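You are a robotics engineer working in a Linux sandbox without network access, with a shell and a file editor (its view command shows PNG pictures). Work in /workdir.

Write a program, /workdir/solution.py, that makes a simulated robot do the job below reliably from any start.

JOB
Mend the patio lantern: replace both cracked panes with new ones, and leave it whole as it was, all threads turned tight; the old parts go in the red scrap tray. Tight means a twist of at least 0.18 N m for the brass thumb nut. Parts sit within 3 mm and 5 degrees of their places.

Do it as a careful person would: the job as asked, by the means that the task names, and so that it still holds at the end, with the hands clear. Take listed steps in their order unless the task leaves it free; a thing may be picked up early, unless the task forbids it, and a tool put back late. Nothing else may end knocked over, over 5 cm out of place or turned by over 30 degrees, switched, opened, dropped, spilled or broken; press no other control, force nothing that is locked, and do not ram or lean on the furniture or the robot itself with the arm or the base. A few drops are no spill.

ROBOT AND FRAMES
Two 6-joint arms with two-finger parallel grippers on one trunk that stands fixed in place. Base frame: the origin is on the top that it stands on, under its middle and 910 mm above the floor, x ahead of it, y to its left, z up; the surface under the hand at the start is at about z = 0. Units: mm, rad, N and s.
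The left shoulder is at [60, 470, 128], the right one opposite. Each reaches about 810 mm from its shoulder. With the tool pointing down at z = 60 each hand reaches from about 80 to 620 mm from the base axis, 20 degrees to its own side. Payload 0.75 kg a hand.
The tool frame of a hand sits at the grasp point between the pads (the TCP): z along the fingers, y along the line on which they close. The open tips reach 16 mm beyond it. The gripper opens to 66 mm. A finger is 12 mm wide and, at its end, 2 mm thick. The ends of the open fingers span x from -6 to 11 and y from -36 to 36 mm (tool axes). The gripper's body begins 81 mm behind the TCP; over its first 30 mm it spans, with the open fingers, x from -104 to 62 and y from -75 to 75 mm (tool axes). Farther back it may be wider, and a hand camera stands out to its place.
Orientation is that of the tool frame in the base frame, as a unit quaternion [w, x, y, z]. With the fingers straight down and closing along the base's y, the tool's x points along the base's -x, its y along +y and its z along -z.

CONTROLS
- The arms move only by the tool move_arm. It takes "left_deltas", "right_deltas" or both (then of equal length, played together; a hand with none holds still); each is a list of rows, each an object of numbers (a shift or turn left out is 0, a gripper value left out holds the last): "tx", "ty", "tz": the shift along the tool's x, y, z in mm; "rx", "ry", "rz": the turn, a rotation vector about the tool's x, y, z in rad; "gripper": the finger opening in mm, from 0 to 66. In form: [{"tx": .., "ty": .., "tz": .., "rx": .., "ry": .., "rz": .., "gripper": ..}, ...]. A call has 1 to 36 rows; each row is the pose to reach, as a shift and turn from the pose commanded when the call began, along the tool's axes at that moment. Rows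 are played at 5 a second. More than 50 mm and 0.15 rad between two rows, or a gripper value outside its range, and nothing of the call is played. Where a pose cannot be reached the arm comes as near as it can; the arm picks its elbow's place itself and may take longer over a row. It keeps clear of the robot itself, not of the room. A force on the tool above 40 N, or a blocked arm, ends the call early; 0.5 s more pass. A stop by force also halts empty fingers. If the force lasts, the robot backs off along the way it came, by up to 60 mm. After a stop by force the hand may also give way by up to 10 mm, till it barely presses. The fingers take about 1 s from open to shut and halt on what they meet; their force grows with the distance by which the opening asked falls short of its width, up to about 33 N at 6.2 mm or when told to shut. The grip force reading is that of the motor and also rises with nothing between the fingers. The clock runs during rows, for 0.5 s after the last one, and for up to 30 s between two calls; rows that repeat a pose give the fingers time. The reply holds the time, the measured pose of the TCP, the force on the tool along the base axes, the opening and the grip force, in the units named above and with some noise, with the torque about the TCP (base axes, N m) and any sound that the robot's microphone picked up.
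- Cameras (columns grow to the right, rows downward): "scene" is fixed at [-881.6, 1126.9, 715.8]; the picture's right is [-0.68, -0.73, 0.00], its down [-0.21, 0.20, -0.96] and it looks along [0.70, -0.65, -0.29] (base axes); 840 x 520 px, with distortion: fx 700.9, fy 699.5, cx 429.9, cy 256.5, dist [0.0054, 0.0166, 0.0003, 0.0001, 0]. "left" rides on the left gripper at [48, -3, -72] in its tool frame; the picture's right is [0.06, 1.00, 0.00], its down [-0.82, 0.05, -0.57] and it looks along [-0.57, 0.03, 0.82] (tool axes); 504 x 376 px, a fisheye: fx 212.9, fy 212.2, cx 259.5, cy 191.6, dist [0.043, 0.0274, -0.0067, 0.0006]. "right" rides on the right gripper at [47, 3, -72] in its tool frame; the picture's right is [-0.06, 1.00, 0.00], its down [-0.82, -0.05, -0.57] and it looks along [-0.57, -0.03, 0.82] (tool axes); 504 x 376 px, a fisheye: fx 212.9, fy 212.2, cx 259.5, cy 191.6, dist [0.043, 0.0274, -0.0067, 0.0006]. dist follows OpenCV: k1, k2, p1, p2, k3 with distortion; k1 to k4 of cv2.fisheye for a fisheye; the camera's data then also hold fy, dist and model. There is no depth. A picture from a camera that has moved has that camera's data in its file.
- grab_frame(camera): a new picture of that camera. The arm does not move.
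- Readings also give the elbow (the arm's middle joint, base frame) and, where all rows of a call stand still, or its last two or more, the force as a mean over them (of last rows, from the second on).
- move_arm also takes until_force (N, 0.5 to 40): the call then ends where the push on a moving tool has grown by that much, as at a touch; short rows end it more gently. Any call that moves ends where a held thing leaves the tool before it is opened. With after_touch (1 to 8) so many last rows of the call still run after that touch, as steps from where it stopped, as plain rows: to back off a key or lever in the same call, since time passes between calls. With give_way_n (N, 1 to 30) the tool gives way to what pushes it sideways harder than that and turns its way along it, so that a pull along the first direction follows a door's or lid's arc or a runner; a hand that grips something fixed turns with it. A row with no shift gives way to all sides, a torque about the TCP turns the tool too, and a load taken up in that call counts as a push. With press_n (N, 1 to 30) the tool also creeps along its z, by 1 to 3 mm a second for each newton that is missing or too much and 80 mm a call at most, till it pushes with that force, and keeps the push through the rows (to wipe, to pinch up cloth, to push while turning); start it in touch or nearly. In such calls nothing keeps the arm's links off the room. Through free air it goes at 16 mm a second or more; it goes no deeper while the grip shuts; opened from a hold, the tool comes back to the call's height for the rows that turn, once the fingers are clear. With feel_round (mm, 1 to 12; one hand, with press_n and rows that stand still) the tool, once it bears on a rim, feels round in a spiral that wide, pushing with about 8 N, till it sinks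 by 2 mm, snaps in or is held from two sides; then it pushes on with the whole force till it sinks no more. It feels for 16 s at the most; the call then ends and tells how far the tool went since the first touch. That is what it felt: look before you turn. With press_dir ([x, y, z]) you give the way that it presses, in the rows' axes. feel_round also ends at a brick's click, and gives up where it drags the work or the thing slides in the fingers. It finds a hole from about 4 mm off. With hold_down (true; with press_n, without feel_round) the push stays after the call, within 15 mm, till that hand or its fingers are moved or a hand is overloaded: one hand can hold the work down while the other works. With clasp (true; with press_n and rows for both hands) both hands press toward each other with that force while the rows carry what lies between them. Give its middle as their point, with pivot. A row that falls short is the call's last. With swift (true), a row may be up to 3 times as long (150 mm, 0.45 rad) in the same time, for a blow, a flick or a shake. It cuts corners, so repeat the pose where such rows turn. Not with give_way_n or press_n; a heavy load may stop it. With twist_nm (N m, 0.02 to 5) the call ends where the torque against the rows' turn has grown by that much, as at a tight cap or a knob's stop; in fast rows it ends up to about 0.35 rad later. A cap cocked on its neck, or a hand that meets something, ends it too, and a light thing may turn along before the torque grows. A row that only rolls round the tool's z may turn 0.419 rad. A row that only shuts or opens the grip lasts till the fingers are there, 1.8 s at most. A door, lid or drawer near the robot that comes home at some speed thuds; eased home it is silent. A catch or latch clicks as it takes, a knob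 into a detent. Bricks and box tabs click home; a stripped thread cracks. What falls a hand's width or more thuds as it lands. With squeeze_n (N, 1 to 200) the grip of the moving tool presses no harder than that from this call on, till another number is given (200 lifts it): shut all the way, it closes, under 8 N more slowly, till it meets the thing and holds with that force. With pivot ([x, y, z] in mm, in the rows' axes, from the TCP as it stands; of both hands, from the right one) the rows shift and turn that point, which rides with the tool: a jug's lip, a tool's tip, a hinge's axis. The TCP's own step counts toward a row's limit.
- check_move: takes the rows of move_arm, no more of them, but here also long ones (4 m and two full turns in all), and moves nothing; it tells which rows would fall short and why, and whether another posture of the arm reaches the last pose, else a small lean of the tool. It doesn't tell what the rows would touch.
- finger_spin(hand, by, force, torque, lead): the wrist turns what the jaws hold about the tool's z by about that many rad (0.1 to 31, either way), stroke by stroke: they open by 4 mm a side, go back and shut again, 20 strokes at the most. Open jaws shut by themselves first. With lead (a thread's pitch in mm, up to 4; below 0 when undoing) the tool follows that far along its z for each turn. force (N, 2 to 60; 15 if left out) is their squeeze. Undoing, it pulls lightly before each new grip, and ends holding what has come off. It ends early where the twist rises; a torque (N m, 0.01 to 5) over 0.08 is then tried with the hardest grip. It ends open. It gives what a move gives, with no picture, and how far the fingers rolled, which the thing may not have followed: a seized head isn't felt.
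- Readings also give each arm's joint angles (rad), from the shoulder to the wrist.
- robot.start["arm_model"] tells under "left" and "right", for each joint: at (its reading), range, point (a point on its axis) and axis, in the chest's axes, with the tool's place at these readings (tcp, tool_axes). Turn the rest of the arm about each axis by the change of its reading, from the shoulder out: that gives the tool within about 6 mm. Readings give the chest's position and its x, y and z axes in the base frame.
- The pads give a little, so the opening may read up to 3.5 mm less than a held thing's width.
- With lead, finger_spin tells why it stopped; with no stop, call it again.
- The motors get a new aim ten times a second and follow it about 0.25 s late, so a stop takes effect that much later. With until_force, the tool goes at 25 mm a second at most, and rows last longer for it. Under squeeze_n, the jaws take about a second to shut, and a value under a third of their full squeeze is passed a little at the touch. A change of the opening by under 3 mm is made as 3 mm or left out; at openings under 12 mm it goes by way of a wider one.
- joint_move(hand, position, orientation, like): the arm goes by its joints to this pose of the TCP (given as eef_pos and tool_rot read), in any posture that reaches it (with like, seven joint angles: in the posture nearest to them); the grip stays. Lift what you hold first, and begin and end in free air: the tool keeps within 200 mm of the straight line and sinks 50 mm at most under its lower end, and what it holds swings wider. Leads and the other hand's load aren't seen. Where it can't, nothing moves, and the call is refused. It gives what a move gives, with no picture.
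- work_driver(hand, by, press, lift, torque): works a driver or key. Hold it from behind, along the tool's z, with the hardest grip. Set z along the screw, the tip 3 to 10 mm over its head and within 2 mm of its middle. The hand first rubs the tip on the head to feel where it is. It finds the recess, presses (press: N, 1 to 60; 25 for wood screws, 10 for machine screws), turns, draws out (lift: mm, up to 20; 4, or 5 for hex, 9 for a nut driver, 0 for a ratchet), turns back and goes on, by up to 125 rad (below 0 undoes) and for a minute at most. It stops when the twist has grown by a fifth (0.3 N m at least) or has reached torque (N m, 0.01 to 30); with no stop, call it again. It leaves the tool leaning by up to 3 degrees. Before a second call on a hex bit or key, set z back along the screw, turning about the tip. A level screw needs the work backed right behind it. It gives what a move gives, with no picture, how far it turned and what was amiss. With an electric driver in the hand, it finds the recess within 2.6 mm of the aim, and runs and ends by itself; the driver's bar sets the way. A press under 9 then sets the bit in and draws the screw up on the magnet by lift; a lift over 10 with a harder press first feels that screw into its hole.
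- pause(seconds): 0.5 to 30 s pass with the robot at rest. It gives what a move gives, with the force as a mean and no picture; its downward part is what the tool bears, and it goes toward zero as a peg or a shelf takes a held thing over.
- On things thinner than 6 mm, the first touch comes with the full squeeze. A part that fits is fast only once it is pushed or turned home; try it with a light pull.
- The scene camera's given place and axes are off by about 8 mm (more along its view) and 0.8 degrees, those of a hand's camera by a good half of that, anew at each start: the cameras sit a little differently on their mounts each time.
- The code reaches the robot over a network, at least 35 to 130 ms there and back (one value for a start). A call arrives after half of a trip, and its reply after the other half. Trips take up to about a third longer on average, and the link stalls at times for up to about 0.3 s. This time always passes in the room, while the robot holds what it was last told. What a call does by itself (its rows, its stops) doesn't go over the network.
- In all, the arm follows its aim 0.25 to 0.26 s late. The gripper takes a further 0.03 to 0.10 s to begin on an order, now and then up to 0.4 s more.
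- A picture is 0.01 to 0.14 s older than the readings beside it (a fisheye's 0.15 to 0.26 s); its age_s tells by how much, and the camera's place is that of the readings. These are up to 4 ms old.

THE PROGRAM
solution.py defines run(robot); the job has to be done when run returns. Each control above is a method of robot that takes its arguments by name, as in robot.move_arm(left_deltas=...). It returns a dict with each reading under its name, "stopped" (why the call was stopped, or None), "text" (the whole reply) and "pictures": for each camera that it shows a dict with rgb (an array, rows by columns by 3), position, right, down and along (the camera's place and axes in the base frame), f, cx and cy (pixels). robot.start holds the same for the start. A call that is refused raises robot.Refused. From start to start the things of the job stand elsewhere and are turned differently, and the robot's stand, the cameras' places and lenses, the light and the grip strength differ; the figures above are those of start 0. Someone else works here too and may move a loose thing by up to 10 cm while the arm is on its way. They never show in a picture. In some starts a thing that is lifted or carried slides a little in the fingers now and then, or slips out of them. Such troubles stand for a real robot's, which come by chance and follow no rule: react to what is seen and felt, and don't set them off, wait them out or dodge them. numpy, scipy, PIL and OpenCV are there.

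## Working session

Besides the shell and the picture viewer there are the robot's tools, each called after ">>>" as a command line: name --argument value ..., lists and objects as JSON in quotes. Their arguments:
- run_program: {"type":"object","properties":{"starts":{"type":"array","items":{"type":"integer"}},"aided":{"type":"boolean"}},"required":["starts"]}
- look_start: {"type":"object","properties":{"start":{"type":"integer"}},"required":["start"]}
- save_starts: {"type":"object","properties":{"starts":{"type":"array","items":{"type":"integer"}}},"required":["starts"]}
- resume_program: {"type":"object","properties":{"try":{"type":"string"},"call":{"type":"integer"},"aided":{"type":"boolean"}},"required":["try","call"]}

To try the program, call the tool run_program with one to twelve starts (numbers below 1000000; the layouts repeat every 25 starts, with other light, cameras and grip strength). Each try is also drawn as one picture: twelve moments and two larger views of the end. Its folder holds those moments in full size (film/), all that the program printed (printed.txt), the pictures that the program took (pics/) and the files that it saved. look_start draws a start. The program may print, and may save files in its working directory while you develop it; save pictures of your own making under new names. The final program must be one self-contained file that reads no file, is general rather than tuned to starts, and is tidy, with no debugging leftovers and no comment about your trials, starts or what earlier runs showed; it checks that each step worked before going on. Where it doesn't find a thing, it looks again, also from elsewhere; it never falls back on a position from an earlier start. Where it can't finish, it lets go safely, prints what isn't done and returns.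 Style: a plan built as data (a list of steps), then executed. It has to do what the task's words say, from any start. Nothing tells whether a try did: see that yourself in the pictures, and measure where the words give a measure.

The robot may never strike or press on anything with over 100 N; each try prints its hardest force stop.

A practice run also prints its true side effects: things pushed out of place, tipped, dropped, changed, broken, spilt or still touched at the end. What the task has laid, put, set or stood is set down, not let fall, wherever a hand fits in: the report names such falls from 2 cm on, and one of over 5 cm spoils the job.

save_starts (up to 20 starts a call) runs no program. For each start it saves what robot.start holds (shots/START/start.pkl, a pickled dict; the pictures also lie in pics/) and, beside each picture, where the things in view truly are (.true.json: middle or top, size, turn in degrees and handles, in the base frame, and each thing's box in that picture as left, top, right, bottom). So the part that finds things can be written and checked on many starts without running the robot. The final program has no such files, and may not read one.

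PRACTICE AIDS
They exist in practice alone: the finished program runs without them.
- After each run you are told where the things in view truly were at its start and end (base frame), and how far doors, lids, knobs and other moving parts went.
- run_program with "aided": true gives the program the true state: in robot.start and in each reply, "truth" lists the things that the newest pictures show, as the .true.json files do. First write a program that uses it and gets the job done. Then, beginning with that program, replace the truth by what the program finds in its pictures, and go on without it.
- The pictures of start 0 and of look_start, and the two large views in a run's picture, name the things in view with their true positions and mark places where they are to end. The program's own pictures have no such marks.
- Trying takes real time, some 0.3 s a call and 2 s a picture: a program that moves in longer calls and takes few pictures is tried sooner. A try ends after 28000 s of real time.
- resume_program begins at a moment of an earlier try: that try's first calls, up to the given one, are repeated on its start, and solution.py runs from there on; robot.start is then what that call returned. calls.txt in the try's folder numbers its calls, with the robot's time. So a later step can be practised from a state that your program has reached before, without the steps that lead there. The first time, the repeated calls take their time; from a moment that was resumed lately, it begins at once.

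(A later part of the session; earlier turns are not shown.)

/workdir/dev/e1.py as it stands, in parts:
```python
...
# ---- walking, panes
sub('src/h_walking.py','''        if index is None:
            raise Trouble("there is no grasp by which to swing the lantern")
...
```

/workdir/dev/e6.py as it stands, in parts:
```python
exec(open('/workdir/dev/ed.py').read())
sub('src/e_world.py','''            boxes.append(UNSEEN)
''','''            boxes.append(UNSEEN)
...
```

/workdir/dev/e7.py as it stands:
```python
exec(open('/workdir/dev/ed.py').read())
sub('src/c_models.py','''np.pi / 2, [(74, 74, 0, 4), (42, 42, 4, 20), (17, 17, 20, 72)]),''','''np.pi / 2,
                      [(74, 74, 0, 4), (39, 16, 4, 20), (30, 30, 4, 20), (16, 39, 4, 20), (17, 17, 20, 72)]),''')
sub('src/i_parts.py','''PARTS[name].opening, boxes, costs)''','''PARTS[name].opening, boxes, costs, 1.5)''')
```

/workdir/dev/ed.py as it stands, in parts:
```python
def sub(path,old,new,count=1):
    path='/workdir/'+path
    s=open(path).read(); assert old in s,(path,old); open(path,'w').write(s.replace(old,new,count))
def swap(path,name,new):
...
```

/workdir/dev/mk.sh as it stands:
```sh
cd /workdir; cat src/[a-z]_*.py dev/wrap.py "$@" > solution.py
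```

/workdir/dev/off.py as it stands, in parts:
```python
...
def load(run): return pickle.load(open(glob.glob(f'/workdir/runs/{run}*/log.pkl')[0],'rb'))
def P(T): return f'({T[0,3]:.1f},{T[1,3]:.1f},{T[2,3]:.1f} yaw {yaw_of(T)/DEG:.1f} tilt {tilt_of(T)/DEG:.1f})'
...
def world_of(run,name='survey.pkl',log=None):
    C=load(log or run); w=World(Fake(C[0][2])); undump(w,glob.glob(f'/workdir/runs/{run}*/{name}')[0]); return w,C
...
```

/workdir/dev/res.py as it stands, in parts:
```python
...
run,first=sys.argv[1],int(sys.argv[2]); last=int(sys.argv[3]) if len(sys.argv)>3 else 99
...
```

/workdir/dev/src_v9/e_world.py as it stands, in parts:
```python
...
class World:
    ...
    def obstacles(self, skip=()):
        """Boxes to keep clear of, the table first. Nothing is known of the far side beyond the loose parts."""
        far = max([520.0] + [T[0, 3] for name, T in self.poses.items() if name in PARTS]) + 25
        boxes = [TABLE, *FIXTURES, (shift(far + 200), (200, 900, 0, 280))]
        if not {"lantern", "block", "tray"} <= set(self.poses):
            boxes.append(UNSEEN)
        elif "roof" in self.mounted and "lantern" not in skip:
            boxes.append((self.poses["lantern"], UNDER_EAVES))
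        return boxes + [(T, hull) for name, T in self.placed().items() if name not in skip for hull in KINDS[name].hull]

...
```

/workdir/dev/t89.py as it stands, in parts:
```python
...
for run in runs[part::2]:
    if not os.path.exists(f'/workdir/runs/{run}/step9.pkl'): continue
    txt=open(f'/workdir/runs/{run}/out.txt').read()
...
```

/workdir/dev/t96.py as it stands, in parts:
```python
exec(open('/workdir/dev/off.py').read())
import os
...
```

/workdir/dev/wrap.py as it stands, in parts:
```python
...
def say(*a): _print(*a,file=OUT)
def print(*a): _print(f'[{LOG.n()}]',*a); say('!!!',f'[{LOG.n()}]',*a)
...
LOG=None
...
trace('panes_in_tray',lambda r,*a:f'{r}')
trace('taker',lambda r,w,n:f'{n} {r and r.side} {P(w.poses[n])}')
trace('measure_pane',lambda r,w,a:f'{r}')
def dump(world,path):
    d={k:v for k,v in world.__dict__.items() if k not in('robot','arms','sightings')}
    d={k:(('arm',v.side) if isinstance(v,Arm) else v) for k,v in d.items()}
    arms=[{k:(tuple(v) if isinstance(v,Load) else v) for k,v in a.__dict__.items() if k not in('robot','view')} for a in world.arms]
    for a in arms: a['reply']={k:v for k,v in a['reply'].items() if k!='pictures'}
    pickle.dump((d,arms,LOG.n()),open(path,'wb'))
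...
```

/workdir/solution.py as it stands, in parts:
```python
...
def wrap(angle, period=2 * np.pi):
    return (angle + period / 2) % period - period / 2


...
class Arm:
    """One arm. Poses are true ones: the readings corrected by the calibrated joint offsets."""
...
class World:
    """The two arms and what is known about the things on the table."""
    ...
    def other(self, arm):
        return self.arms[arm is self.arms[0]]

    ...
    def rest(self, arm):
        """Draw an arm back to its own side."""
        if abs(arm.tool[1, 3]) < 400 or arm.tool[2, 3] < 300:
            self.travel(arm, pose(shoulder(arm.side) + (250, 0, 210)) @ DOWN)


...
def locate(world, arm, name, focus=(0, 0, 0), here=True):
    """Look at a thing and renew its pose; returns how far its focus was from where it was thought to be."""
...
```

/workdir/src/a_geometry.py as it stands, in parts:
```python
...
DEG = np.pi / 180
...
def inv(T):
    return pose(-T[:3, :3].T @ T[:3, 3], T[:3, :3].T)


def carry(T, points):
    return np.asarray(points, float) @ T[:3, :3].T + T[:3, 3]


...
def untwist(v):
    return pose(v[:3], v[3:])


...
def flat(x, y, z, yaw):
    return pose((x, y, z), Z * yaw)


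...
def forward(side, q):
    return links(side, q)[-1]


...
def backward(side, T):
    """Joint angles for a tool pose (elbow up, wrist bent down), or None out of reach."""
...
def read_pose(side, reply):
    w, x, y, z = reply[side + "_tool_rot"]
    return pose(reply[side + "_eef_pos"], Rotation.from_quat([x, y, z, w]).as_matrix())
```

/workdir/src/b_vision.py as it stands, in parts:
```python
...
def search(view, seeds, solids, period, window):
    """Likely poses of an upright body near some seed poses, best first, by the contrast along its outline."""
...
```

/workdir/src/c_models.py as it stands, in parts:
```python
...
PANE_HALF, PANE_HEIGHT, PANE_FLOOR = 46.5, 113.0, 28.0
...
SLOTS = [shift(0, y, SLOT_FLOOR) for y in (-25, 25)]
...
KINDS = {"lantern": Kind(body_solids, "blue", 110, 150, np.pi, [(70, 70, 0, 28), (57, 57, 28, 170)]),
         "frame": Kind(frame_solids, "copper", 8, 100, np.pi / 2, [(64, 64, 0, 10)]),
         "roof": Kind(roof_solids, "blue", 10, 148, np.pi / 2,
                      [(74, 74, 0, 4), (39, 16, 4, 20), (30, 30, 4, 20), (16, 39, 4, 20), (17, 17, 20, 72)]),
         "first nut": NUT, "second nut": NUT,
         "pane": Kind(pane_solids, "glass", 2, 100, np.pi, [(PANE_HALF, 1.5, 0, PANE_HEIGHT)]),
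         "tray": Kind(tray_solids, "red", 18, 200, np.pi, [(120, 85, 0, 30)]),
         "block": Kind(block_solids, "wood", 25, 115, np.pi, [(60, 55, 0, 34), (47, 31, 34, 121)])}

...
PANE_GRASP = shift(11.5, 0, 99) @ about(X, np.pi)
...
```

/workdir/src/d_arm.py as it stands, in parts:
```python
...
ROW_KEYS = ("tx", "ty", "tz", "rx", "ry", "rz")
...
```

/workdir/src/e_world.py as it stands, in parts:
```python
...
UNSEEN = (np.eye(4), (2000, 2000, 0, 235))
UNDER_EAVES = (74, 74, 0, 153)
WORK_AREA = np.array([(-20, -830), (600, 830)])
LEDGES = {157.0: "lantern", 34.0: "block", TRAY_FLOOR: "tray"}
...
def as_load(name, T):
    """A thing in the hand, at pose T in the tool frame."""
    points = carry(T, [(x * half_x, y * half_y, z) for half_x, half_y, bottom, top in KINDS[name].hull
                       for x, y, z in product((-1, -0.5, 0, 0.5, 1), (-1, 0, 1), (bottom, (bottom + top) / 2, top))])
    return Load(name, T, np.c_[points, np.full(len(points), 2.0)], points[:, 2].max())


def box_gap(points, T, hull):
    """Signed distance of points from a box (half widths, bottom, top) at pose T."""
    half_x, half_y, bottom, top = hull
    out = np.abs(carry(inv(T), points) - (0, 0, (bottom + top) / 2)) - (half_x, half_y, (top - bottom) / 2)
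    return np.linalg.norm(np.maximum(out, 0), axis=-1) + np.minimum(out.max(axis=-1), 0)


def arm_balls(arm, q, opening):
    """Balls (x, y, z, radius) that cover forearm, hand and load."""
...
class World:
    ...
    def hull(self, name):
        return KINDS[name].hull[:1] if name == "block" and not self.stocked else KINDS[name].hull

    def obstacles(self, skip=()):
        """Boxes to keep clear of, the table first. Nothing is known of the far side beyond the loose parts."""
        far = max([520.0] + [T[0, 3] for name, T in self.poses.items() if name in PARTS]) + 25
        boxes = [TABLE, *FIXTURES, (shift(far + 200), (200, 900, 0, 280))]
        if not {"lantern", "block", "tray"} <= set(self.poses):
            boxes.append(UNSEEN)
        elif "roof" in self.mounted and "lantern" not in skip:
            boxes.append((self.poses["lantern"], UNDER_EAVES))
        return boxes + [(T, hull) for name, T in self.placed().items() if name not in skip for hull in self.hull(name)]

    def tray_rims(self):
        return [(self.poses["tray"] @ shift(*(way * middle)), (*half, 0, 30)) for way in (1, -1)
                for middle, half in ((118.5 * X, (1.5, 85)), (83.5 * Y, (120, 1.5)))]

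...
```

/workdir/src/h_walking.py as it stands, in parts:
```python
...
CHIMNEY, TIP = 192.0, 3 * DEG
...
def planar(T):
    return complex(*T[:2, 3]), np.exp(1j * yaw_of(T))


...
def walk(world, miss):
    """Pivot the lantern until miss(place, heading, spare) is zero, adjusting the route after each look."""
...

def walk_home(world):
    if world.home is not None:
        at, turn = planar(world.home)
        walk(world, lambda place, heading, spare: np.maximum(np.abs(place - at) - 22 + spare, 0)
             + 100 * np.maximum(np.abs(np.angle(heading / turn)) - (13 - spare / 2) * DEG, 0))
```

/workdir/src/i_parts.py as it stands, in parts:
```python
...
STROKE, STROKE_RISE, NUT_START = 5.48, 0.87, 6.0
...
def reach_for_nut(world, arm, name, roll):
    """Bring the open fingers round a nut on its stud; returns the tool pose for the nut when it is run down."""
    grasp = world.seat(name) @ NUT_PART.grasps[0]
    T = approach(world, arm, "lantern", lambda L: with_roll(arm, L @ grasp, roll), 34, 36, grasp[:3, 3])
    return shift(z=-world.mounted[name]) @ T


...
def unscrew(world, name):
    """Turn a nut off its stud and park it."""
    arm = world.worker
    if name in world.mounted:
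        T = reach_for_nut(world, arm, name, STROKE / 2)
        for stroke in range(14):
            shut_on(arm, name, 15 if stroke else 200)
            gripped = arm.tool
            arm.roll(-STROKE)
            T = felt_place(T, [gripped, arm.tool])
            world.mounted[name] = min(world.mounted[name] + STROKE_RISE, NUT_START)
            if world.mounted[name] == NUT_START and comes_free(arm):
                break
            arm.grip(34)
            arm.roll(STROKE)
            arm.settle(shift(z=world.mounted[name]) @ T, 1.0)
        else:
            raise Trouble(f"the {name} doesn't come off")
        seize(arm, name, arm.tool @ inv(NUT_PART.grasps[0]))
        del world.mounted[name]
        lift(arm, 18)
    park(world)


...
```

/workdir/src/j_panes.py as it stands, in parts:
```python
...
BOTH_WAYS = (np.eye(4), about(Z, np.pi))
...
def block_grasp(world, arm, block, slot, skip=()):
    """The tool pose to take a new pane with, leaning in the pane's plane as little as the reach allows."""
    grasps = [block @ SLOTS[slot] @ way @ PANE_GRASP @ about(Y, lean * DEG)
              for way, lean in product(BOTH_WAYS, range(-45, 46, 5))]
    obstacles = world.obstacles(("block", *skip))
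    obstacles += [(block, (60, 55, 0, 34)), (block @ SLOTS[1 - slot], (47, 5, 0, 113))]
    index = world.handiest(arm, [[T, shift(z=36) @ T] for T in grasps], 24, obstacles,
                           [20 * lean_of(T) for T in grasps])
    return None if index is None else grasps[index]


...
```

```bash
cd /workdir && awk '/STEP 9 /{f=1} /STEP 10 /{f=0} f' runs/052_start132/out.txt | cut -c1-210 | head -24; sed -n '/^def fetch_pane/,/^def hand_over/p' src/j_panes.py; python - <<'E'
import pickle,numpy as np
C=pickle.load(open('runs/052_start132/log.pkl','rb'))
for i in range(273,281):
    n,k,r=C[i]
    if 'left_eef_pos' in r:
        print(i,n,len(k.get('left_deltas',[])),r['t'],r['left_eef_pos'],r['left_contact_force'],r['left_opening'],[(t['name'][:8],t['centre'],t['yaw'],t['tilt']) for t in r.get('truth',[]) if 'centre' in t and (t['name'].endswith('block') or t['name']=='lantern pane' and t['centre'][1]>280)])
E
```

```text
=== STEP 9 call 270 t 1082: fit the first new pane
[273 t1088] recognise left block (261.3,356.7,0.8 yaw 108.0 tilt 0.2) q 0.98 n 80 <pane block [257.0, 359.0, 17.0] -71.0 0> 
[274 t1092] approach left block at (233.9,359.8,107.7 yaw -72.0 tilt 0.0) err [-0.23  0.03  0.03 -0.13 -0.07 -0.02] q [-0.56 -0.43  2.41  0.01  1.18  0.7 ] 
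[275 t1093] seize left pane F [-0.9  0.3  0. ] o 1.9 
[276 t1097] free_place left pane (380.0,690.0,0.0 yaw -150.0 tilt 0.0) lean 0 
[279 t1106] pane_ends -0.5 0.5 
[279 t1106] measure_pane True (2.1s)
[283 t1116] recognise left lantern (204.1,123.3,1.3 yaw 36.5 tilt 0.1) q 0.90 n 134 <patio lantern [202.0, 124.0, 85.0] 37.0 0> 
[286 t1120] recognise left lantern (204.4,123.5,1.5 yaw 36.4 tilt 0.1) q 1.00 n 152 <patio lantern [202.0, 124.0, 85.0] 37.0 0> 
[295 t1129] descend True z 140.4 miss [ 0.06 -0.05  0.24] bear -0.8 F [ 2.3 -7.   3.1] o 1.9 
[297 t1131] descend True z 139.9 miss [ 1.13  0.19 -2.53] bear 0.8 F [ 0.8 -2.2  2. ] o 1.9 
[302 t1136] descend True z 132.9 miss [ 0.94 -0.65 -0.71] bear 0.0 F [ 2.7 -5.2  3. ] o 1.9 
[305 t1139] descend True z 121.4 miss [-0.04 -0.6  -0.18] bear -2.2 F [ 3.  -8.4  2. ] o 1.9 
[311 t1148] descend True z 47.4 miss [ 0.25 -0.79 -0.35] bear 1.6 F [ 0.4 -1.5  2. ] o 1.9 
[326 t1162] descend False z 21.4 miss [ 0.54 -0.86  7.12] bear 13.3 F [ 0.5 -0.8 13.5] o 1.9 
def fetch_pane(world):
    """Take a new pane out of the block, with the working hand if that reaches it."""
    base = pose(shoulder(world.worker.side))
    slots = sorted(world.stocked, key=lambda k: apart(world.poses["block"] @ SLOTS[k], base))
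    arm, slot = next(((arm, slot) for arm, slot in product((world.worker, world.other(world.worker)), slots)
                      if block_grasp(world, arm, world.poses["block"], slot) is not None), (None, None))
    if arm is None:
        raise Trouble("there is no new pane within reach")
    world.rest(world.other(arm))
    T = approach(world, arm, "block", lambda block: block_grasp(world, arm, block, slot), 50, 24,
                 carry(SLOTS[slot], Z * 26))
    pane = world.poses["block"] @ SLOTS[slot]
    seize(arm, "pane", pane @ BOTH_WAYS[int(pane[:3, 0] @ T[:3, 0] < 0)])
    world.stocked.remove(slot)
    lift(arm, 60, 34)


def regrip(world, arm):
    """Stand the pane on the table between the loosened fingers and take it anew, square and at the right height."""
    T = free_place(world, arm)
    world.travel(arm, arm.above(T, 40))
    touch_down(arm, T, 25)
    pane, arm.load = levelled(arm.tool @ arm.load.pose, Z * 0), None
    pane[2, 3] = 0
    try:
        arm.follow([arm.joints], lead=0, relax=False)
        arm.grip(12)
        arm.line(pane @ PANE_GRASP, 5)
        arm.settle(pane @ PANE_GRASP)
    finally:
        seize(arm, "pane", pane)
    lift(arm, 50)


def pane_tint(view, T, height, along, across):
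    """How bluish a view is on a level grid of points of the pane at T."""
    points = np.array([[(x, y, height) for x in along] for y in across])
    r, g, b = np.moveaxis(view.colours(view.project(carry(T, points))), -1, 0)
    return ((g + b) / 2 - r) / (r + g + b + 0.08)


def pane_ends(view, T):
    """By how much the lower and the upper edge of the pane show longer in a view than they would at T."""
    along = np.arange(28, 66, 0.25)
    table = np.median(pane_tint(view, T, 0, along[len(along) // 2:], (-16, 16)))
    tint = pane_tint(view, T, 0, along, (-0.7, 0, 0.7)).mean(axis=0) - table
    lower = along[np.argmax(np.r_[tint[:-1], 0] < max(0.3 * np.median(tint[:12]), 0.013))]
    along = np.arange(34, 54, 0.25)
    tint = ndimage.gaussian_filter(pane_tint(view, T, PANE_HEIGHT, along, np.arange(-0.75, 0.8, 0.25)), (0, 2.5))
    sideways, lengthways = np.mean(np.gradient(tint), axis=1)
    upper = along[np.argmin(lengthways + 0.45 * np.abs(sideways))]
    return lower - PANE_HALF, upper - PANE_HALF


def measure_pane(world, arm):
    """Look at the pane in the hand against the bare table; True if it sits square and about where it should."""
    world.travel(arm, arm.above(free_place(world, arm), 120))
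    lower, upper = pane_ends(arm.look(), inv(PANE_GRASP @ arm.mount))
    square = abs(upper - lower) < 2.0
    tilt = 0 if square else (upper - lower) / PANE_HEIGHT
    arm.load = as_load("pane", inv(PANE_GRASP) @ shift(lower) @ about(Y, tilt))
    return square and abs(lower) < 3.5


def square_up(world, arm, anew):
    """Make sure of how the pane sits in the hand."""
    for _ in range(4):
        if anew or np.linalg.norm(rotvec(arm.load.pose @ PANE_GRASP)) > 2 * DEG:
            regrip(world, arm)
        if measure_pane(world, arm):
            return
        anew = True
    raise Trouble("the pane doesn't sit square in the hand")


def slide_in(arm, seat):
    """Lower the pane into its grooves, one corner after the other; False if it doesn't go in."""
    near = carry(arm.load.pose, NEAR_CORNER)
    across = [sweep(np.r_[seat[:2, 1], 0], width) for width in (2, 3.5)]
    swings = [sweep((0, 0, 0.5 / PANE_HALF), width) for width in (2, 3.5, 5)]

    def holding(height, along, tilt):
        return corner_first(seat, height, along, tilt) @ inv(arm.load.pose)

    arm.line(holding(153, 45.3, TILT), 4)
    for stage, searches in (((139, 45.3, TILT), across), ((138.5, 47.2, TILT), []), ((131.5, 47, TILT), swings)):
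        slip = sink(arm, holding(*stage), near, searches, steer=searches is across)
        if slip is None:
            return False
        seat = slip @ seat
    for height, stride in ((120, 6), (46, 14), (20, 1.6)):
        if not descend(arm, holding(height, PANE_HALF, 0), near, stride, touch=8):
            return carry(arm.tool, near)[2] < seat[2, 3] + 6
    return False


def fit_pane(world, count):
    """Put a new pane into an empty window, so that so many are fitted."""
    def target(L):
        return corner_first(window_seat(world, arm, L, window), 151, 45.3) @ inv(arm.load.pose)

    if len(world.empty) <= 2 - count:
        return
    arm, helper, window = world.worker, world.other(world.worker), min(world.empty)
    if not arm.load and not helper.load:
        fetch_pane(world)
    if not arm.load:
        hand_over(world, helper)
    for attempt, offset in enumerate((0, 0.9, -0.9, 0, 1.8, -1.8)):
        square_up(world, arm, attempt == 3)
        for rise in (36, 6):
            T = hover(world, arm, "lantern", target, rise, None, carry(WINDOWS[window], Z * 115))
        seat = min((world.poses["lantern"] @ WINDOWS[window] @ way for way in BOTH_WAYS),
                   key=lambda seat: -seat[:3, 0] @ T[:3, 0])
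        if slide_in(arm, seat @ shift(y=offset)):
            world.empty.remove(window)
            let_go(arm, 55)
            return
        arm.line(corner_first(seat, 153, 45.3, 0) @ inv(arm.load.pose), 6)
    raise Trouble("a new pane doesn't go into its grooves")
274 move_arm 12 1091.5 [230.4, 364.2, 107.0] [-1.3, -1.1, -0.7] 24.2 [('lantern ', [231.0, 350.0, 65.0], -71.0, 2), ('lantern ', [282.0, 367.0, 65.0], -71.0, 2), ('pane blo', [257.0, 359.0, 17.0], -71.0, 0)]
275 move_arm 2 1092.9 [230.0, 364.0, 107.1] [-0.9, 0.3, 0.0] 1.9 [('lantern ', [232.0, 350.0, 65.0], -71.0, 1), ('lantern ', [285.0, 368.0, 65.0], -71.0, 1), ('pane blo', [257.0, 359.0, 17.0], -71.0, 0)]
276 move_arm 18 1097.1 [229.7, 364.2, 166.1] [0.5, 0.5, -0.6] 1.9 [('lantern ', [232.0, 351.0, 124.0], -71.0, 0), ('lantern ', [285.0, 368.0, 65.0], -71.0, 1), ('pane blo', [258.0, 359.0, 17.0], -71.0, 0)]
277 move_arm 25 1104.7 [363.5, 682.9, 219.9] [-1.5, -0.6, -1.4] 1.9 [('lantern ', [372.0, 691.0, 176.0], 31.0, 0), ('lantern ', [297.0, 369.0, 65.0], -61.0, 1), ('pane blo', [273.0, 356.0, 17.0], -61.0, 0)]
278 pause 0 1105.7 [363.6, 682.9, 220.1] [-1.7, -0.9, -1.0] 1.9 [('lantern ', [372.0, 691.0, 177.0], 31.0, 0), ('lantern ', [297.0, 369.0, 65.0], -61.0, 1), ('pane blo', [273.0, 356.0, 17.0], -61.0, 0)]
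280 move_arm 36 1114.0 [223.3, 78.7, 288.8] [4.2, -9.4, 4.9] 1.9 [('lantern ', [297.0, 369.0, 65.0], -61.0, 1), ('pane blo', [273.0, 356.0, 17.0], -61.0, 0)]
```

```bash
cd /workdir && cat > dev/t97.py <<'E'
exec(open('/workdir/dev/off.py').read())
def pane_gap(run,verbose=False):
    C=load(run); out=[]
    txt=open(glob.glob(f'/workdir/runs/{run}*/out.txt')[0]).read()
    import re
    m=re.search(r'STEP 9 .*?\[(\d+) t\d+\] seize (\w+) pane',txt,re.S)
    if not m: return None
    i,side=int(m[1]),m[2]
    w,_=world_of(run,'step9.pkl'); arm=[a for a in w.arms if a.side==side][0]
    B=w.poses['block']
    mm=re.findall(r'recognise \w+ block \(([-\d.]+),([-\d.]+),[-\d.]+ yaw ([-\d.]+)',txt[txt.index('STEP 9 '):txt.index(m[0])+len(m[0])])[-1]
    B=flat(float(mm[0]),float(mm[1]),0,float(mm[2])*DEG)
    def tool(r): return forward(side,backward(side,read_pose(side,r))+arm.offsets)
    T0=tool(C[i][2]); k=int(carry(inv(B),T0[:3,3])[1]>0)
    pane=B@SLOTS[k]; pane=pane@BOTH_WAYS[int(pane[:3,0]@T0[:3,0]<0)]; G=inv(T0)@pane
    pts=np.array([(x,0,z) for x in np.linspace(-46.5,46.5,20) for z in np.linspace(0,113,20)])
    j=i+2
    while C[j][0]!='move_arm' or side+'_deltas' not in C[j][1]: j+=1
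    rows=C[j][1][side+'_deltas']; S=tool(C[i+1][2]); g=[]
    prev=np.zeros(6)
    for r in rows:
        v=np.array([r[x] for x in ROW_KEYS])
        for s in np.linspace(0.2,1,5):
            T=S@untwist(prev+(v-prev)*s)@G
            g.append(box_gap(carry(T,pts),B@SLOTS[1-k],(46.5,1.5,0,113)).min())
        prev=v
        if verbose: print(P(inv(B)@T),round(g[-1],1))
    return min(g)
if len(sys.argv)==2: print(pane_gap(sys.argv[1],True))
else:
    for r in sys.argv[1:]:
        try: print(r,round(pane_gap(r),1),end='; ')
        except Exception as e: print(r,'err',e)
E
python dev/t97.py 052_start132 | head -14; python dev/t97.py $(ls runs | grep "^049\|^047\|^051\|^044")
```

```text
(-1.1,24.3,84.7 yaw -0.1 tilt 0.7) 47.7
(-0.6,24.7,103.5 yaw -0.1 tilt 0.8) 48.2
(0.5,25.4,116.6 yaw -0.1 tilt 0.7) 48.9
(1.6,26.2,111.2 yaw -0.1 tilt 0.2) 49.6
(1.6,12.4,113.3 yaw 4.1 tilt 0.5) 32.5
(4.7,-3.0,115.8 yaw 9.2 tilt 0.5) 13.0
(10.0,-21.8,118.4 yaw 15.3 tilt 0.5) -1.5
(18.3,-43.5,121.1 yaw 22.2 tilt 0.5) 5.1
(30.4,-67.3,123.5 yaw 29.9 tilt 0.5) 27.6
(46.8,-92.2,125.4 yaw 38.2 tilt 0.5) 52.0
(57.2,-104.5,126.1 yaw 42.5 tilt 0.5) 65.0
(67.6,-116.8,126.8 yaw 46.8 tilt 0.5) 77.6
(80.1,-128.4,127.1 yaw 51.2 tilt 0.5) 91.1
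(92.6,-140.0,127.5 yaw 55.6 tilt 0.5) 104.6
044_start62 -1.1; 044_start63 51.6; 044_start64 -1.4; 044_start65 err type NoneType doesn't define __round__ method
044_start66 4.4; 044_start67 -0.4; 044_start68 0.2; 044_start69 -1.4; 044_start70 -1.4; 044_start71 13.8; 044_start72 -1.4; 044_start73 err type NoneType doesn't define __round__ method
047_start75 11.9; 047_start76 -1.4; 047_start77 -0.2; 047_start78 45.4; 047_start79 -1.3; 047_start80 6.0; 047_start81 0.3; 047_start82 0.5; 047_start83 err type NoneType doesn't define __round__ method
047_start84 -1.3; 047_start85 5.6; 047_start86 5.3; 049_start87 -1.1; 049_start88 0.3; 049_start89 3.6; 049_start90 2.0; 049_start91 -1.0; 049_start92 -0.1; 049_start93 2.3; 049_start94 -1.5; 049_start95 -1.4; 049_start96 12.2; 049_start97 -1.4; 049_start98 -1.4; 051_start132 4.5; 
```

```bash
cd /workdir && cat > dev/t98.py <<'E'
import pickle,sys,glob,numpy as np
for run in sys.argv[1:]:
    C=pickle.load(open(f'/workdir/runs/{run}/log.pkl','rb')); out=[]
    for key in ('pane block','scrap tray'):
        last=None
        for i,(n,k,r) in enumerate(C):
            for t in r.get('truth',[]):
                if t['name'].endswith(key):
                    c=np.array(t.get('centre') or t.get('top'))[:2]; y=t['yaw']
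                    if last is not None and (np.linalg.norm(c-last[0])>1.5 or abs(y-last[1])>1): out.append(f'{key[-5:]}@{last[2]}-{i}:{np.linalg.norm(c-last[0]):.0f}mm,{y-last[1]:.0f}d')
                    last=(c,y,i)
    steps=[l.split()[4] for l in open(f'/workdir/runs/{run}/out.txt') if l.startswith('=== STEP')]
    print(run,'steps7,9,10,11:',[steps[i] for i in (7,9,10,11) if i<len(steps)],out)
E
python dev/t98.py $(ls runs | grep "^049\|^047\|^051")
```

```text
047_start75 steps7,9,10,11: ['272', '380', '439', '500'] []
047_start76 steps7,9,10,11: ['299', '398', '455', '526'] ['block@404-405:64mm,-26d']
047_start77 steps7,9,10,11: ['251', '352', '411', '472'] []
047_start78 steps7,9,10,11: ['268', '339', '468', '561'] []
047_start79 steps7,9,10,11: ['277', '379', '438', '502'] ['block@385-389:61mm,38d']
047_start80 steps7,9,10,11: ['316', '418', '478', '542'] []
047_start81 steps7,9,10,11: ['273', '373', '430', '498'] []
047_start82 steps7,9,10,11: ['296', '374', '435', '495'] []
047_start83 steps7,9,10,11: [] []
047_start84 steps7,9,10,11: ['252', '349', '436', '499'] ['block@355-384:77mm,-33d']
047_start85 steps7,9,10,11: ['283', '385', '441', '506'] []
047_start86 steps7,9,10,11: ['270', '352', '410', '468'] []
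049_start87 steps7,9,10,11: ['240', '338', '395', '457'] []
049_start88 steps7,9,10,11: ['252', '353', '415', '476'] []
049_start89 steps7,9,10,11: ['273', '380', '438', '502'] []
049_start90 steps7,9,10,11: ['333', '444', '504', '568'] []
049_start91 steps7,9,10,11: ['266', '362', '420', '483'] ['block@369-370:44mm,-22d']
049_start92 steps7,9,10,11: ['273', '371', '430', '492'] [' tray@315-316:12mm,0d']
049_start93 steps7,9,10,11: ['317', '396', '530', '586'] []
049_start94 steps7,9,10,11: ['262', '364', '422', '490'] ['block@371-372:51mm,-21d']
049_start95 steps7,9,10,11: ['258', '355', '410', '473'] ['block@361-362:11mm,-7d']
049_start96 steps7,9,10,11: ['249', '354', '416', '474'] []
049_start97 steps7,9,10,11: ['239', '333', '395', '455'] []
049_start98 steps7,9,10,11: ['324', '427', '486', '552'] ['block@434-438:54mm,-25d']
051_start132 steps7,9,10,11: ['285', '359', '476', '538'] []
```

```bash
cd /workdir && python - <<'E'
import sys; sys.path.insert(0,'dev')
from ed import sub,swap
sub('src/c_models.py','[(60, 55, 0, 34), (47, 31, 34, 121)])}','[(60, 55, 0, 34)])}')
swap('src/e_world.py','hull','''
    def stock(self, block, slots):
        """Boxes round the new panes in these slots, in which they may lean a little."""
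        return [(block @ SLOTS[k], (49, 7, 0, PANE_HEIGHT)) for k in slots]
''')
sub('src/e_world.py','for hull in self.hull(name)]','for hull in KINDS[name].hull]')
sub('src/e_world.py','''            boxes.append((self.poses["lantern"], UNDER_EAVES))
''','''            boxes.append((self.poses["lantern"], UNDER_EAVES))
        if "block" in self.poses and "block" not in skip:
            boxes += [(self.poses["block"] @ SLOTS[k], STOCKED_PANE) for k in self.stocked]
''')
s=open('src/e_world.py').read()
a=s.index('    def stock(self'); b=s.index('    def obstacles(')
open('src/e_world.py','w').write(s[:a]+s[b:])
sub('src/e_world.py','UNDER_EAVES = (74, 74, 0, 153)\n','UNDER_EAVES, STOCKED_PANE = (74, 74, 0, 153), (47, 6, 0, PANE_HEIGHT)\n')
sub('src/j_panes.py','(block @ SLOTS[1 - slot], (47, 5, 0, 113))]','(block @ SLOTS[1 - slot], STOCKED_PANE)]')
E
cat > dev/audit.py <<'E'
"list movements of things outside the steps that are meant to move them"
import pickle,sys,glob,numpy as np,bisect
MEANT={'patio lantern':(2,17),'roof':(2,5,12,17),'frame':(2,6,11,17),'pane block':(),'scrap tray':(),'leaflet':()}
for run in [r for a in sys.argv[1:] for r in sorted(glob.glob(f'/workdir/runs/{a}*'))]:
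    C=pickle.load(open(f'{run}/log.pkl','rb')); out=[]
    L=[l.split() for l in open(f'{run}/out.txt') if l.startswith('=== STEP')]
    calls=[int(l[4]) for l in L]; nums=[int(l[2]) for l in L]
    step=lambda i:nums[max(bisect.bisect_left(calls,i)-1,0)] if nums else -1
    for key,meant in MEANT.items():
        last=None
        for i,(n,k,r) in enumerate(C):
            for t in r.get('truth',[]):
                if t['name'].endswith(key):
                    c=np.array(t.get('centre') or t.get('top'))[:2]; y=t['yaw']
                    if last is not None and not set(range(step(last[2]+1),step(i)+1))&set(meant):
                        d=np.linalg.norm(c-last[0]); dy=(y-last[1]+180)%360-180
                        if d>2.5 or abs(dy)>2: out.append(f'{key.split()[-1]} s{step(i)}@{last[2]}-{i}:{d:.0f}mm,{dy:.0f}d')
                    last=(c,y,i)
    print(run[14:],out)
E
python dev/audit.py 047 049 051 052; sed -n '/^def pull_pane/,/^def fetch_pane/p' src/j_panes.py
```

```text
047_start75 []
047_start76 ['roof s9@404-405:4mm,2d', 'block s9@404-405:64mm,-26d']
047_start77 ['lantern s16@842-843:5mm,-1d', 'roof s16@842-843:4mm,-1d', 'frame s16@842-843:5mm,-1d']
047_start78 []
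047_start79 ['roof s10@444-445:75mm,-3d', 'block s9@385-389:61mm,38d']
047_start80 []
047_start81 []
047_start82 []
047_start83 []
047_start84 ['lantern s14@645-646:3mm,-1d', 'lantern s14@657-658:6mm,0d', 'lantern s14@663-664:3mm,1d', 'roof s9@355-356:6mm,-1d', 'roof s14@657-658:6mm,0d', 'roof s14@663-664:3mm,1d', 'frame s14@645-646:3mm,-1d', 'frame s14@657-658:6mm,0d', 'frame s14@663-664:3mm,1d', 'block s9@355-384:77mm,-33d']
047_start85 []
047_start86 []
049_start87 ['roof s10@398-399:69mm,-1d']
049_start88 []
049_start89 []
049_start90 []
049_start91 ['block s9@369-370:44mm,-22d']
049_start92 ['tray s7@315-316:12mm,0d']
049_start93 []
049_start94 ['block s9@371-372:51mm,-21d']
049_start95 ['block s9@361-362:11mm,-7d']
049_start96 []
049_start97 ['lantern s14@585-586:3mm,1d', 'lantern s14@592-593:3mm,1d', 'lantern s14@605-606:5mm,1d', 'lantern s14@612-613:4mm,1d', 'lantern s14@614-615:7mm,5d', 'lantern s14@624-625:6mm,-9d', 'roof s14@585-586:3mm,1d', 'roof s14@592-593:3mm,1d', 'roof s14@605-606:5mm,1d', 'roof s14@612-613:4mm,1d', 'roof s14@614-615:8mm,5d', 'roof s14@624-625:7mm,-9d', 'frame s14@592-593:3mm,1d', 'frame s14@605-606:5mm,1d', 'frame s14@612-613:4mm,1d', 'frame s14@614-615:9mm,5d', 'frame s14@624-625:7mm,-9d']
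049_start98 ['roof s9@434-435:3mm,-1d', 'block s9@434-438:54mm,-25d']
051_start132 ['lantern s14@665-666:3mm,0d', 'frame s14@665-666:3mm,1d']
052_start132 ['lantern s15@555-556:5mm,-1d', 'lantern s15@557-558:11mm,7d', 'lantern s15@558-559:10mm,7d', 'lantern s15@559-560:11mm,7d', 'lantern s15@560-561:10mm,7d', 'lantern s15@561-562:12mm,8d', 'lantern s15@573-574:4mm,0d', 'lantern s15@575-576:11mm,7d', 'lantern s15@576-577:10mm,7d', 'lantern s15@577-578:12mm,8d', 'lantern s15@578-579:11mm,7d', 'lantern s15@579-580:10mm,7d', 'roof s15@555-556:10mm,-1d', 'roof s15@557-558:10mm,8d', 'roof s15@558-559:10mm,7d', 'roof s15@559-560:11mm,7d', 'roof s15@560-561:10mm,7d', 'roof s15@561-562:11mm,8d', 'roof s15@562-563:6mm,-1d', 'roof s15@573-574:12mm,0d', 'roof s15@575-576:11mm,7d', 'roof s15@576-577:9mm,7d', 'roof s15@577-578:12mm,8d', 'roof s15@578-579:10mm,7d', 'roof s15@579-580:10mm,7d', 'roof s15@580-581:4mm,1d', 'frame s15@555-556:8mm,0d', 'frame s15@557-558:10mm,8d', 'frame s15@558-559:11mm,7d', 'frame s15@559-560:11mm,7d', 'frame s15@560-561:9mm,7d', 'frame s15@561-562:12mm,8d', 'frame s15@562-563:4mm,-1d', 'frame s15@573-574:9mm,0d', 'frame s15@575-576:11mm,7d', 'frame s15@576-577:9mm,7d', 'frame s15@577-578:12mm,8d', 'frame s15@578-579:10mm,7d', 'frame s15@579-580:11mm,7d', 'block s9@276-277:15mm,10d']
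def pull_pane(world, window):
    """Draw a cracked pane up out of its grooves."""
    arm = world.worker
    T = approach(world, arm, "lantern", lambda L: window_seat(world, arm, L, window) @ PANE_GRASP, 50, 24,
                 carry(WINDOWS[window], Z * PANE_HEIGHT))
    seize(arm, "pane", T @ inv(PANE_GRASP))
    world.cracked.remove(window)
    world.empty.add(window)
    T = arm.tool
    arm.follow(arm.straight(T, shift(z=12) @ T, 3) + arm.straight(shift(z=12) @ T, shift(z=123) @ T, 7))


def hand_over(world, giver):
    """Hold the pane out flat, so that its weight doesn't turn it, and take its far edge with the other hand."""
    taker = world.other(giver)
    toward = -SIDE[giver.side] * Y
    panes = [pose(MEETING - toward * PANE_HEIGHT / 2, np.c_[edge, np.cross(toward, edge), toward]) for edge in (X, -X)]
    world.rest(taker)
    first = world.handiest(giver, [[P @ inv(giver.load.pose)] for P in panes], 3, [TABLE])
    if first is None:
        raise Trouble("the hands can't meet")
    world.travel(giver, panes[first] @ inv(giver.load.pose))
    flipped = [giver.tool @ giver.load.pose @ shift(z=PANE_HEIGHT) @ about(X, np.pi) @ way for way in BOTH_WAYS]
    second = world.handiest(taker, [[P @ PANE_GRASP @ shift(z=-70)] for P in flipped], 60, [TABLE])
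    if second is None:
        raise Trouble("the hands can't meet")
    T = flipped[second] @ PANE_GRASP
    world.travel(taker, T @ shift(z=-70), 60)
    for depth in (0, 20, 40):
        taker.grip(60)
        taker.line(T @ shift(z=depth), 8)
        taker.settle(T @ shift(z=depth), 1.5)
        if taker.grip(0) > PARTS["pane"].widths[0]:
            break
    seize(taker, "pane", flipped[second])
    giver.load = None
    giver.grip(60)
    giver.line(giver.tool @ shift(z=-60), 10)
    world.rest(giver)
    measure_pane(world, taker)


def laying(foot, grasp, slope):
    """Tool poses to lay a pane down from its lower edge at foot: gripped, and then resting on the lower finger."""
    gripped = foot @ about(X, slope - np.pi / 2) @ grasp
    lower_pad = -33 * np.sign(gripped[2, 1]) * Y
    poses = [gripped]
    for angle, depth in zip(np.linspace(slope - 16 * DEG, 7.5 * DEG, 5)[1:], np.linspace(-9, 3, 5)[1:]):
        edge = carry(foot, PANE_HEIGHT * np.array([0, np.cos(angle), np.sin(angle)]))
        poses.append(pose(edge - carry(gripped, lower_pad + Z * depth)) @ gripped)
    return poses + [pose(22 * foot[:3, 1]) @ poses[-1]]


def tray_laying(world, arm, count):
    """The handiest way for an arm to lay the first or second pane in the tray, or None."""
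    tray, load = world.poses["tray"], arm.load
    floor, grasp = TRAY_FLOOR + 3 * (count - 1), inv(load.pose) if load else PANE_GRASP
    options = []
    for yaw, slope, way in product(np.arange(0, 360, 15) * DEG, (45 * DEG, 55 * DEG, 65 * DEG), BOTH_WAYS):
        turn = about(Z, yaw)
        extent = np.abs(turn[:2, :2]) @ (PANE_HALF, PANE_HEIGHT / 2)
        middle = -(np.array([117, 82]) - 12 - extent) * np.clip(2 * turn[:2, 1], -1, 1)
        foot = tray @ shift(*middle, floor) @ turn @ shift(y=-PANE_HEIGHT / 2)
        if extent[1] < 70:
            poses = laying(foot, way @ grasp, slope)
            options.append([poses[0], shift(z=45) @ poses[0], shift(z=50) @ poses[-1], *poses[1:]])
    arm.load = None
    index = world.handiest(arm, options, 66, world.obstacles(("tray",))[1:] + world.tray_rims(),
                           [-3 * lean_of(poses[0]) for poses in options])
    arm.load = load
    return None if index is None else options[index]


def lay_in_tray(world, arm, count):
    """Stand the pane's far edge on the tray's floor and let it down on the lower finger."""
    poses = tray_laying(world, arm, count)
    if poses is None:
        raise Trouble("the tray is out of reach")
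    gripped, over, away, *lowering = poses
    world.travel(arm, over)
    touch_down(arm, gripped, 25, 30)
    arm.load = None
    arm.follow([arm.joints], lead=0, relax=False)
    arm.grip(66)
    early = shift(z=np.clip((arm.tool - gripped)[2, 3], 0, 5))
    stops = [arm.tool, *(early @ T for T in lowering), away]
    arm.follow([q for first, last in zip(stops, stops[1:]) for q in arm.straight(first, last, 5)])


def panes_in_tray(world, arm):
    """Look into the tray and count the panes by how much they pale its red floor."""
    locate(world, arm, "tray", here=False)
    floor = list(product(range(-110, 111, 4), range(-75, 76, 4), [TRAY_FLOOR]))
    pixels = arm.view.project(carry(inv(arm.view.pose) @ world.poses["tray"], floor))
    rgb = arm.view.colours(pixels)
    paleness = rgb[:, 1:].mean(axis=1) / (rgb[:, 0] + 0.05)
    paleness[(likeness("black", rgb) > 0.5) | ~arm.view.inside(pixels)] = 1
    return np.digitize(paleness.mean(), (0.26, 0.42))


def scrap_pane(world, count):
    """Take a cracked pane out of the lantern and lay it in the tray, which then holds so many."""
    worker, helper = world.worker, world.other(world.worker)
    layer = next((arm for arm in (worker, helper) if tray_laying(world, arm, count)), None)
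    if layer is None:
        raise Trouble("the tray is out of reach")
    if len(world.cracked) > 2 - count:
        locate(world, layer, "tray", here=False)
        world.rest(helper)
        pull_pane(world, min(world.cracked))
    if worker.load and tray_laying(world, worker, count) is None:
        hand_over(world, worker)
    layer = next((arm for arm in (helper, worker) if arm.load), layer)
    if layer.load:
        lay_in_tray(world, layer, count)
    if panes_in_tray(world, layer) < count:
        raise Trouble("the pane is not to be seen in the tray")
    world.rest(helper)


def fetch_pane(world):
```

```bash
cd /workdir && cat > dev/t99.py <<'E'
exec(open('/workdir/dev/off.py').read())
def path_of(C,i,w):
    n,k,r=C[i]; side='left' if 'left_deltas' in k else 'right'; arm=w.arms[side=='right']
    j=i-1
    while side+'_eef_pos' not in C[j][2]: j-=1
    q=backward(side,read_pose(side,C[j][2])); S=forward(side,q+arm.offsets)
    return arm,[S@untwist(np.array([x.get(c,0) for c in ROW_KEYS])) for x in k[side+'_deltas']],C[j][2]
for run,step,i,name in (('047_start79',10,445,'roof'),('049_start87',10,399,'roof'),('049_start92',7,316,'tray')):
    w,C=world_of(run,f'step{step}.pkl'); arm,Ts,before=path_of(C,i,w)
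    print(run,arm.side,P(w.poses[name]),'opening',before[arm.side+'_opening'],'rows',len(Ts),'F',C[i][2][arm.side+'_contact_force'])
    for r in (before,C[i][2]): print('  ',[(t['name'],t.get('centre') or t.get('top'),t['yaw']) for t in r['truth'] if t['name'].endswith(name) or t['name'].startswith('cracked')])
    if before[arm.side+'_opening']<4: arm.load=as_load('pane',inv(PANE_GRASP))
    boxes=[(w.poses[name],h) for h in KINDS[name].hull] if name!='tray' else w.tray_rims()
    op=before[arm.side+'_opening']; g=[]
    for T in Ts:
        b=arm_balls(arm,backward(arm.side,T)-arm.offsets,op); d=np.min([box_gap(b[:,:3],B,h) for B,h in boxes],axis=0)-b[:,3]
        g.append(f'{d.min():.0f}({d.argmin()})')
    print('  ',P(Ts[0]),P(Ts[-1]),' '.join(g))
E
python dev/t99.py
```

```text
047_start79 right (379.2,-390.2,1.0 yaw 60.1 tilt 0.0) opening 23.8 rows 12 F [-0.9, 0.6, -1.4]
   [('lantern roof', [378.0, -388.0, 36.0], 61.0), ('cracked pane', [180.0, 268.0, 6.0], 6.0), ('cracked pane', [185.0, 205.0, 8.0], 148.0)]
   [('lantern roof', [436.0, -436.0, 36.0], 58.0), ('cracked pane', [180.0, 268.0, 6.0], 6.0), ('cracked pane', [185.0, 205.0, 8.0], 148.0)]
   (290.6,-273.7,144.5 yaw -44.2 tilt 178.6) (292.4,-274.3,107.3 yaw 59.5 tilt 179.7) 131(4) 129(4) 127(4) 122(4) 116(4) 111(4) 106(4) 101(4) 95(4) 95(4) 95(4) 101(4)
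049_start87 right (380.4,-429.2,1.0 yaw -60.2 tilt 0.0) opening 23.8 rows 12 F [0.6, 0.7, -0.6]
   [('lantern roof', [384.0, -428.0, 36.0], -60.0), ('cracked pane', [210.0, 173.0, 6.0], -39.0), ('cracked pane', [204.0, 158.0, 9.0], 130.0)]
   [('lantern roof', [385.0, -497.0, 36.0], -61.0), ('cracked pane', [210.0, 173.0, 6.0], -39.0), ('cracked pane', [204.0, 158.0, 9.0], 130.0)]
   (248.4,-296.7,145.3 yaw 24.8 tilt 179.3) (248.8,-296.8,107.1 yaw 55.4 tilt 179.8) 157(4) 153(4) 148(4) 145(4) 140(4) 136(4) 131(4) 127(4) 123(4) 123(4) 123(4) 128(4)
049_start92 left (276.9,213.3,0.0 yaw 90.2 tilt 0.0) opening 66.0 rows 29 F [0.8, -1.4, -0.2]
   [('cracked pane', [286.0, 259.0, 30.0], -15.0), ('cracked pane', [267.0, -54.0, 85.0], 99.0), ('scrap tray', [279.0, 214.0, 4.0], 90.0), ('red scrap tray', [279.0, 214.0, 15.0], 90.0)]
   [('cracked pane', [287.0, 241.0, 6.0], -12.0), ('cracked pane', [267.0, -54.0, 85.0], 99.0), ('scrap tray', [277.0, 202.0, 4.0], 90.0), ('red scrap tray', [277.0, 202.0, 15.0], 90.0)]
   (275.1,234.5,68.1 yaw 166.2 tilt 135.0) (271.8,195.5,91.1 yaw 165.5 tilt 135.2) 49(8) 45(8) 42(8) 38(8) 34(8) 30(8) 26(8) 22(13) 18(13) 14(13) 15(18) 15(18) 14(7) 10(7) 6(7) 15(7) 18(7) 22(7) 26(7) 30(7) 34(7) 38(7) 43(7) 47(7) 51(7) 56(7) 56(7) 56(7) 47(7)
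```

```bash
cd /workdir && sed -i 's/\btaker(/hand_for(/g' src/i_parts.py && sed -i "s/trace('taker'/trace('hand_for'/" dev/wrap.py && python - <<'E'
import sys; sys.path.insert(0,'dev')
from ed import sub,swap
swap('src/h_walking.py','walk_home','''
def walk_home(world):
    """Bring the lantern back to where it stood. Turning its nuts may have shifted it, so it is looked at first."""
    world.rest(world.other(world.worker))
    locate(world, world.worker, "lantern", Z * CHIMNEY, here=False)
    at, turn = planar(world.home)
    walk(world, lambda place, heading, spare: np.maximum(np.abs(place - at) - 22 + spare, 0)
         + 100 * np.maximum(np.abs(np.angle(heading / turn)) - (13 - spare / 2) * DEG, 0))
''')
sub('src/i_parts.py','''        T = reach_for_nut(world, arm, name, STROKE / 2)
''','''        T = reach_for_nut(world, arm, name, STROKE / 2)
        world.home = world.poses["lantern"] if world.home is None else world.home
''')
sub('dev/wrap.py','def dump(world,path):','''WORLD=[]
_init=World.__init__
def _i(s,r): _init(s,r); WORLD[:]=[s]
World.__init__=_i
_swing=Arm.swing
def _s(a,route,gripper=None):
    w=WORLD[0]; stops=[a.joints,*route]; qs=np.vstack([np.linspace(p,q,25) for p,q in zip(stops,stops[1:])]); op=max(a.opening,gripper or 0)
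    ob=w.obstacles(); b=np.array([arm_balls(a,q,op) for q in qs]); g=np.array([box_gap(b[...,:3],T,h)-b[...,3] for T,h in ob])
    m=g.min(axis=(0,2))
    if m.min()<8:
        o,i,k=np.unravel_index(g.argmin(),g.shape)
        say(f'[{LOG.n()}] NEAR {m.min():.0f} (ends {m[0]:.0f} {m[-1]:.0f}) at {i}/{len(qs)} ball {k} load {a.load and a.load.name} hull {ob[o][1]}')
    return _swing(a,route,gripper)
Arm.swing=_s
def dump(world,path):''')
E
grep -n "hand_for\|taker" src/*.py | cut -c1-140; awk 'length>120{print FILENAME": "FNR}' src/*.py; cat src/[a-z]_*.py > solution.py; python dev/lint.py; bash dev/mk.sh dev/full.py; cat dev/res.py | head -40
```

```text
src/i_parts.py:56:def hand_for(world, name):
src/i_parts.py:67:    arm, part = hand_for(world, name), PARTS[name]
src/i_parts.py:100:        if name in NUTS and world.poses[name][2, 3] < 100 and hand_for(world, name) is None:
src/i_parts.py:115:    if hand_for(world, name) is None:
src/i_parts.py:199:        put_back(world, next((name for name in loose if hand_for(world, name)), loose[0]))
src/j_panes.py:66:    taker = world.other(giver)
src/j_panes.py:69:    world.rest(taker)
src/j_panes.py:75:    second = world.handiest(taker, [[P @ PANE_GRASP @ shift(z=-70)] for P in flipped], 60, [TABLE])
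src/j_panes.py:79:    world.travel(taker, T @ shift(z=-70), 60)
src/j_panes.py:81:        taker.grip(60)
src/j_panes.py:82:        taker.line(T @ shift(z=depth), 8)
src/j_panes.py:83:        taker.settle(T @ shift(z=depth), 1.5)
src/j_panes.py:84:        if taker.grip(0) > PARTS["pane"].widths[0]:
src/j_panes.py:86:    seize(taker, "pane", flipped[second])
src/j_panes.py:91:    measure_pane(world, taker)
unused run
undefined []
2351 lines
import sys,re,glob,os
run,first=sys.argv[1],int(sys.argv[2]); last=int(sys.argv[3]) if len(sys.argv)>3 else 99
d=glob.glob(f'/workdir/runs/{run}*')[0]
open('/workdir/dev/cur.py','w').write(f'def main(robot): steps(robot,{first},{last},"{os.path.basename(d)}")\n')
os.system('sh /workdir/dev/mk.sh dev/cur.py')
print(os.path.basename(d),[l for l in open(d+'/out.txt') if l.startswith(f'=== STEP {first} ')])
```

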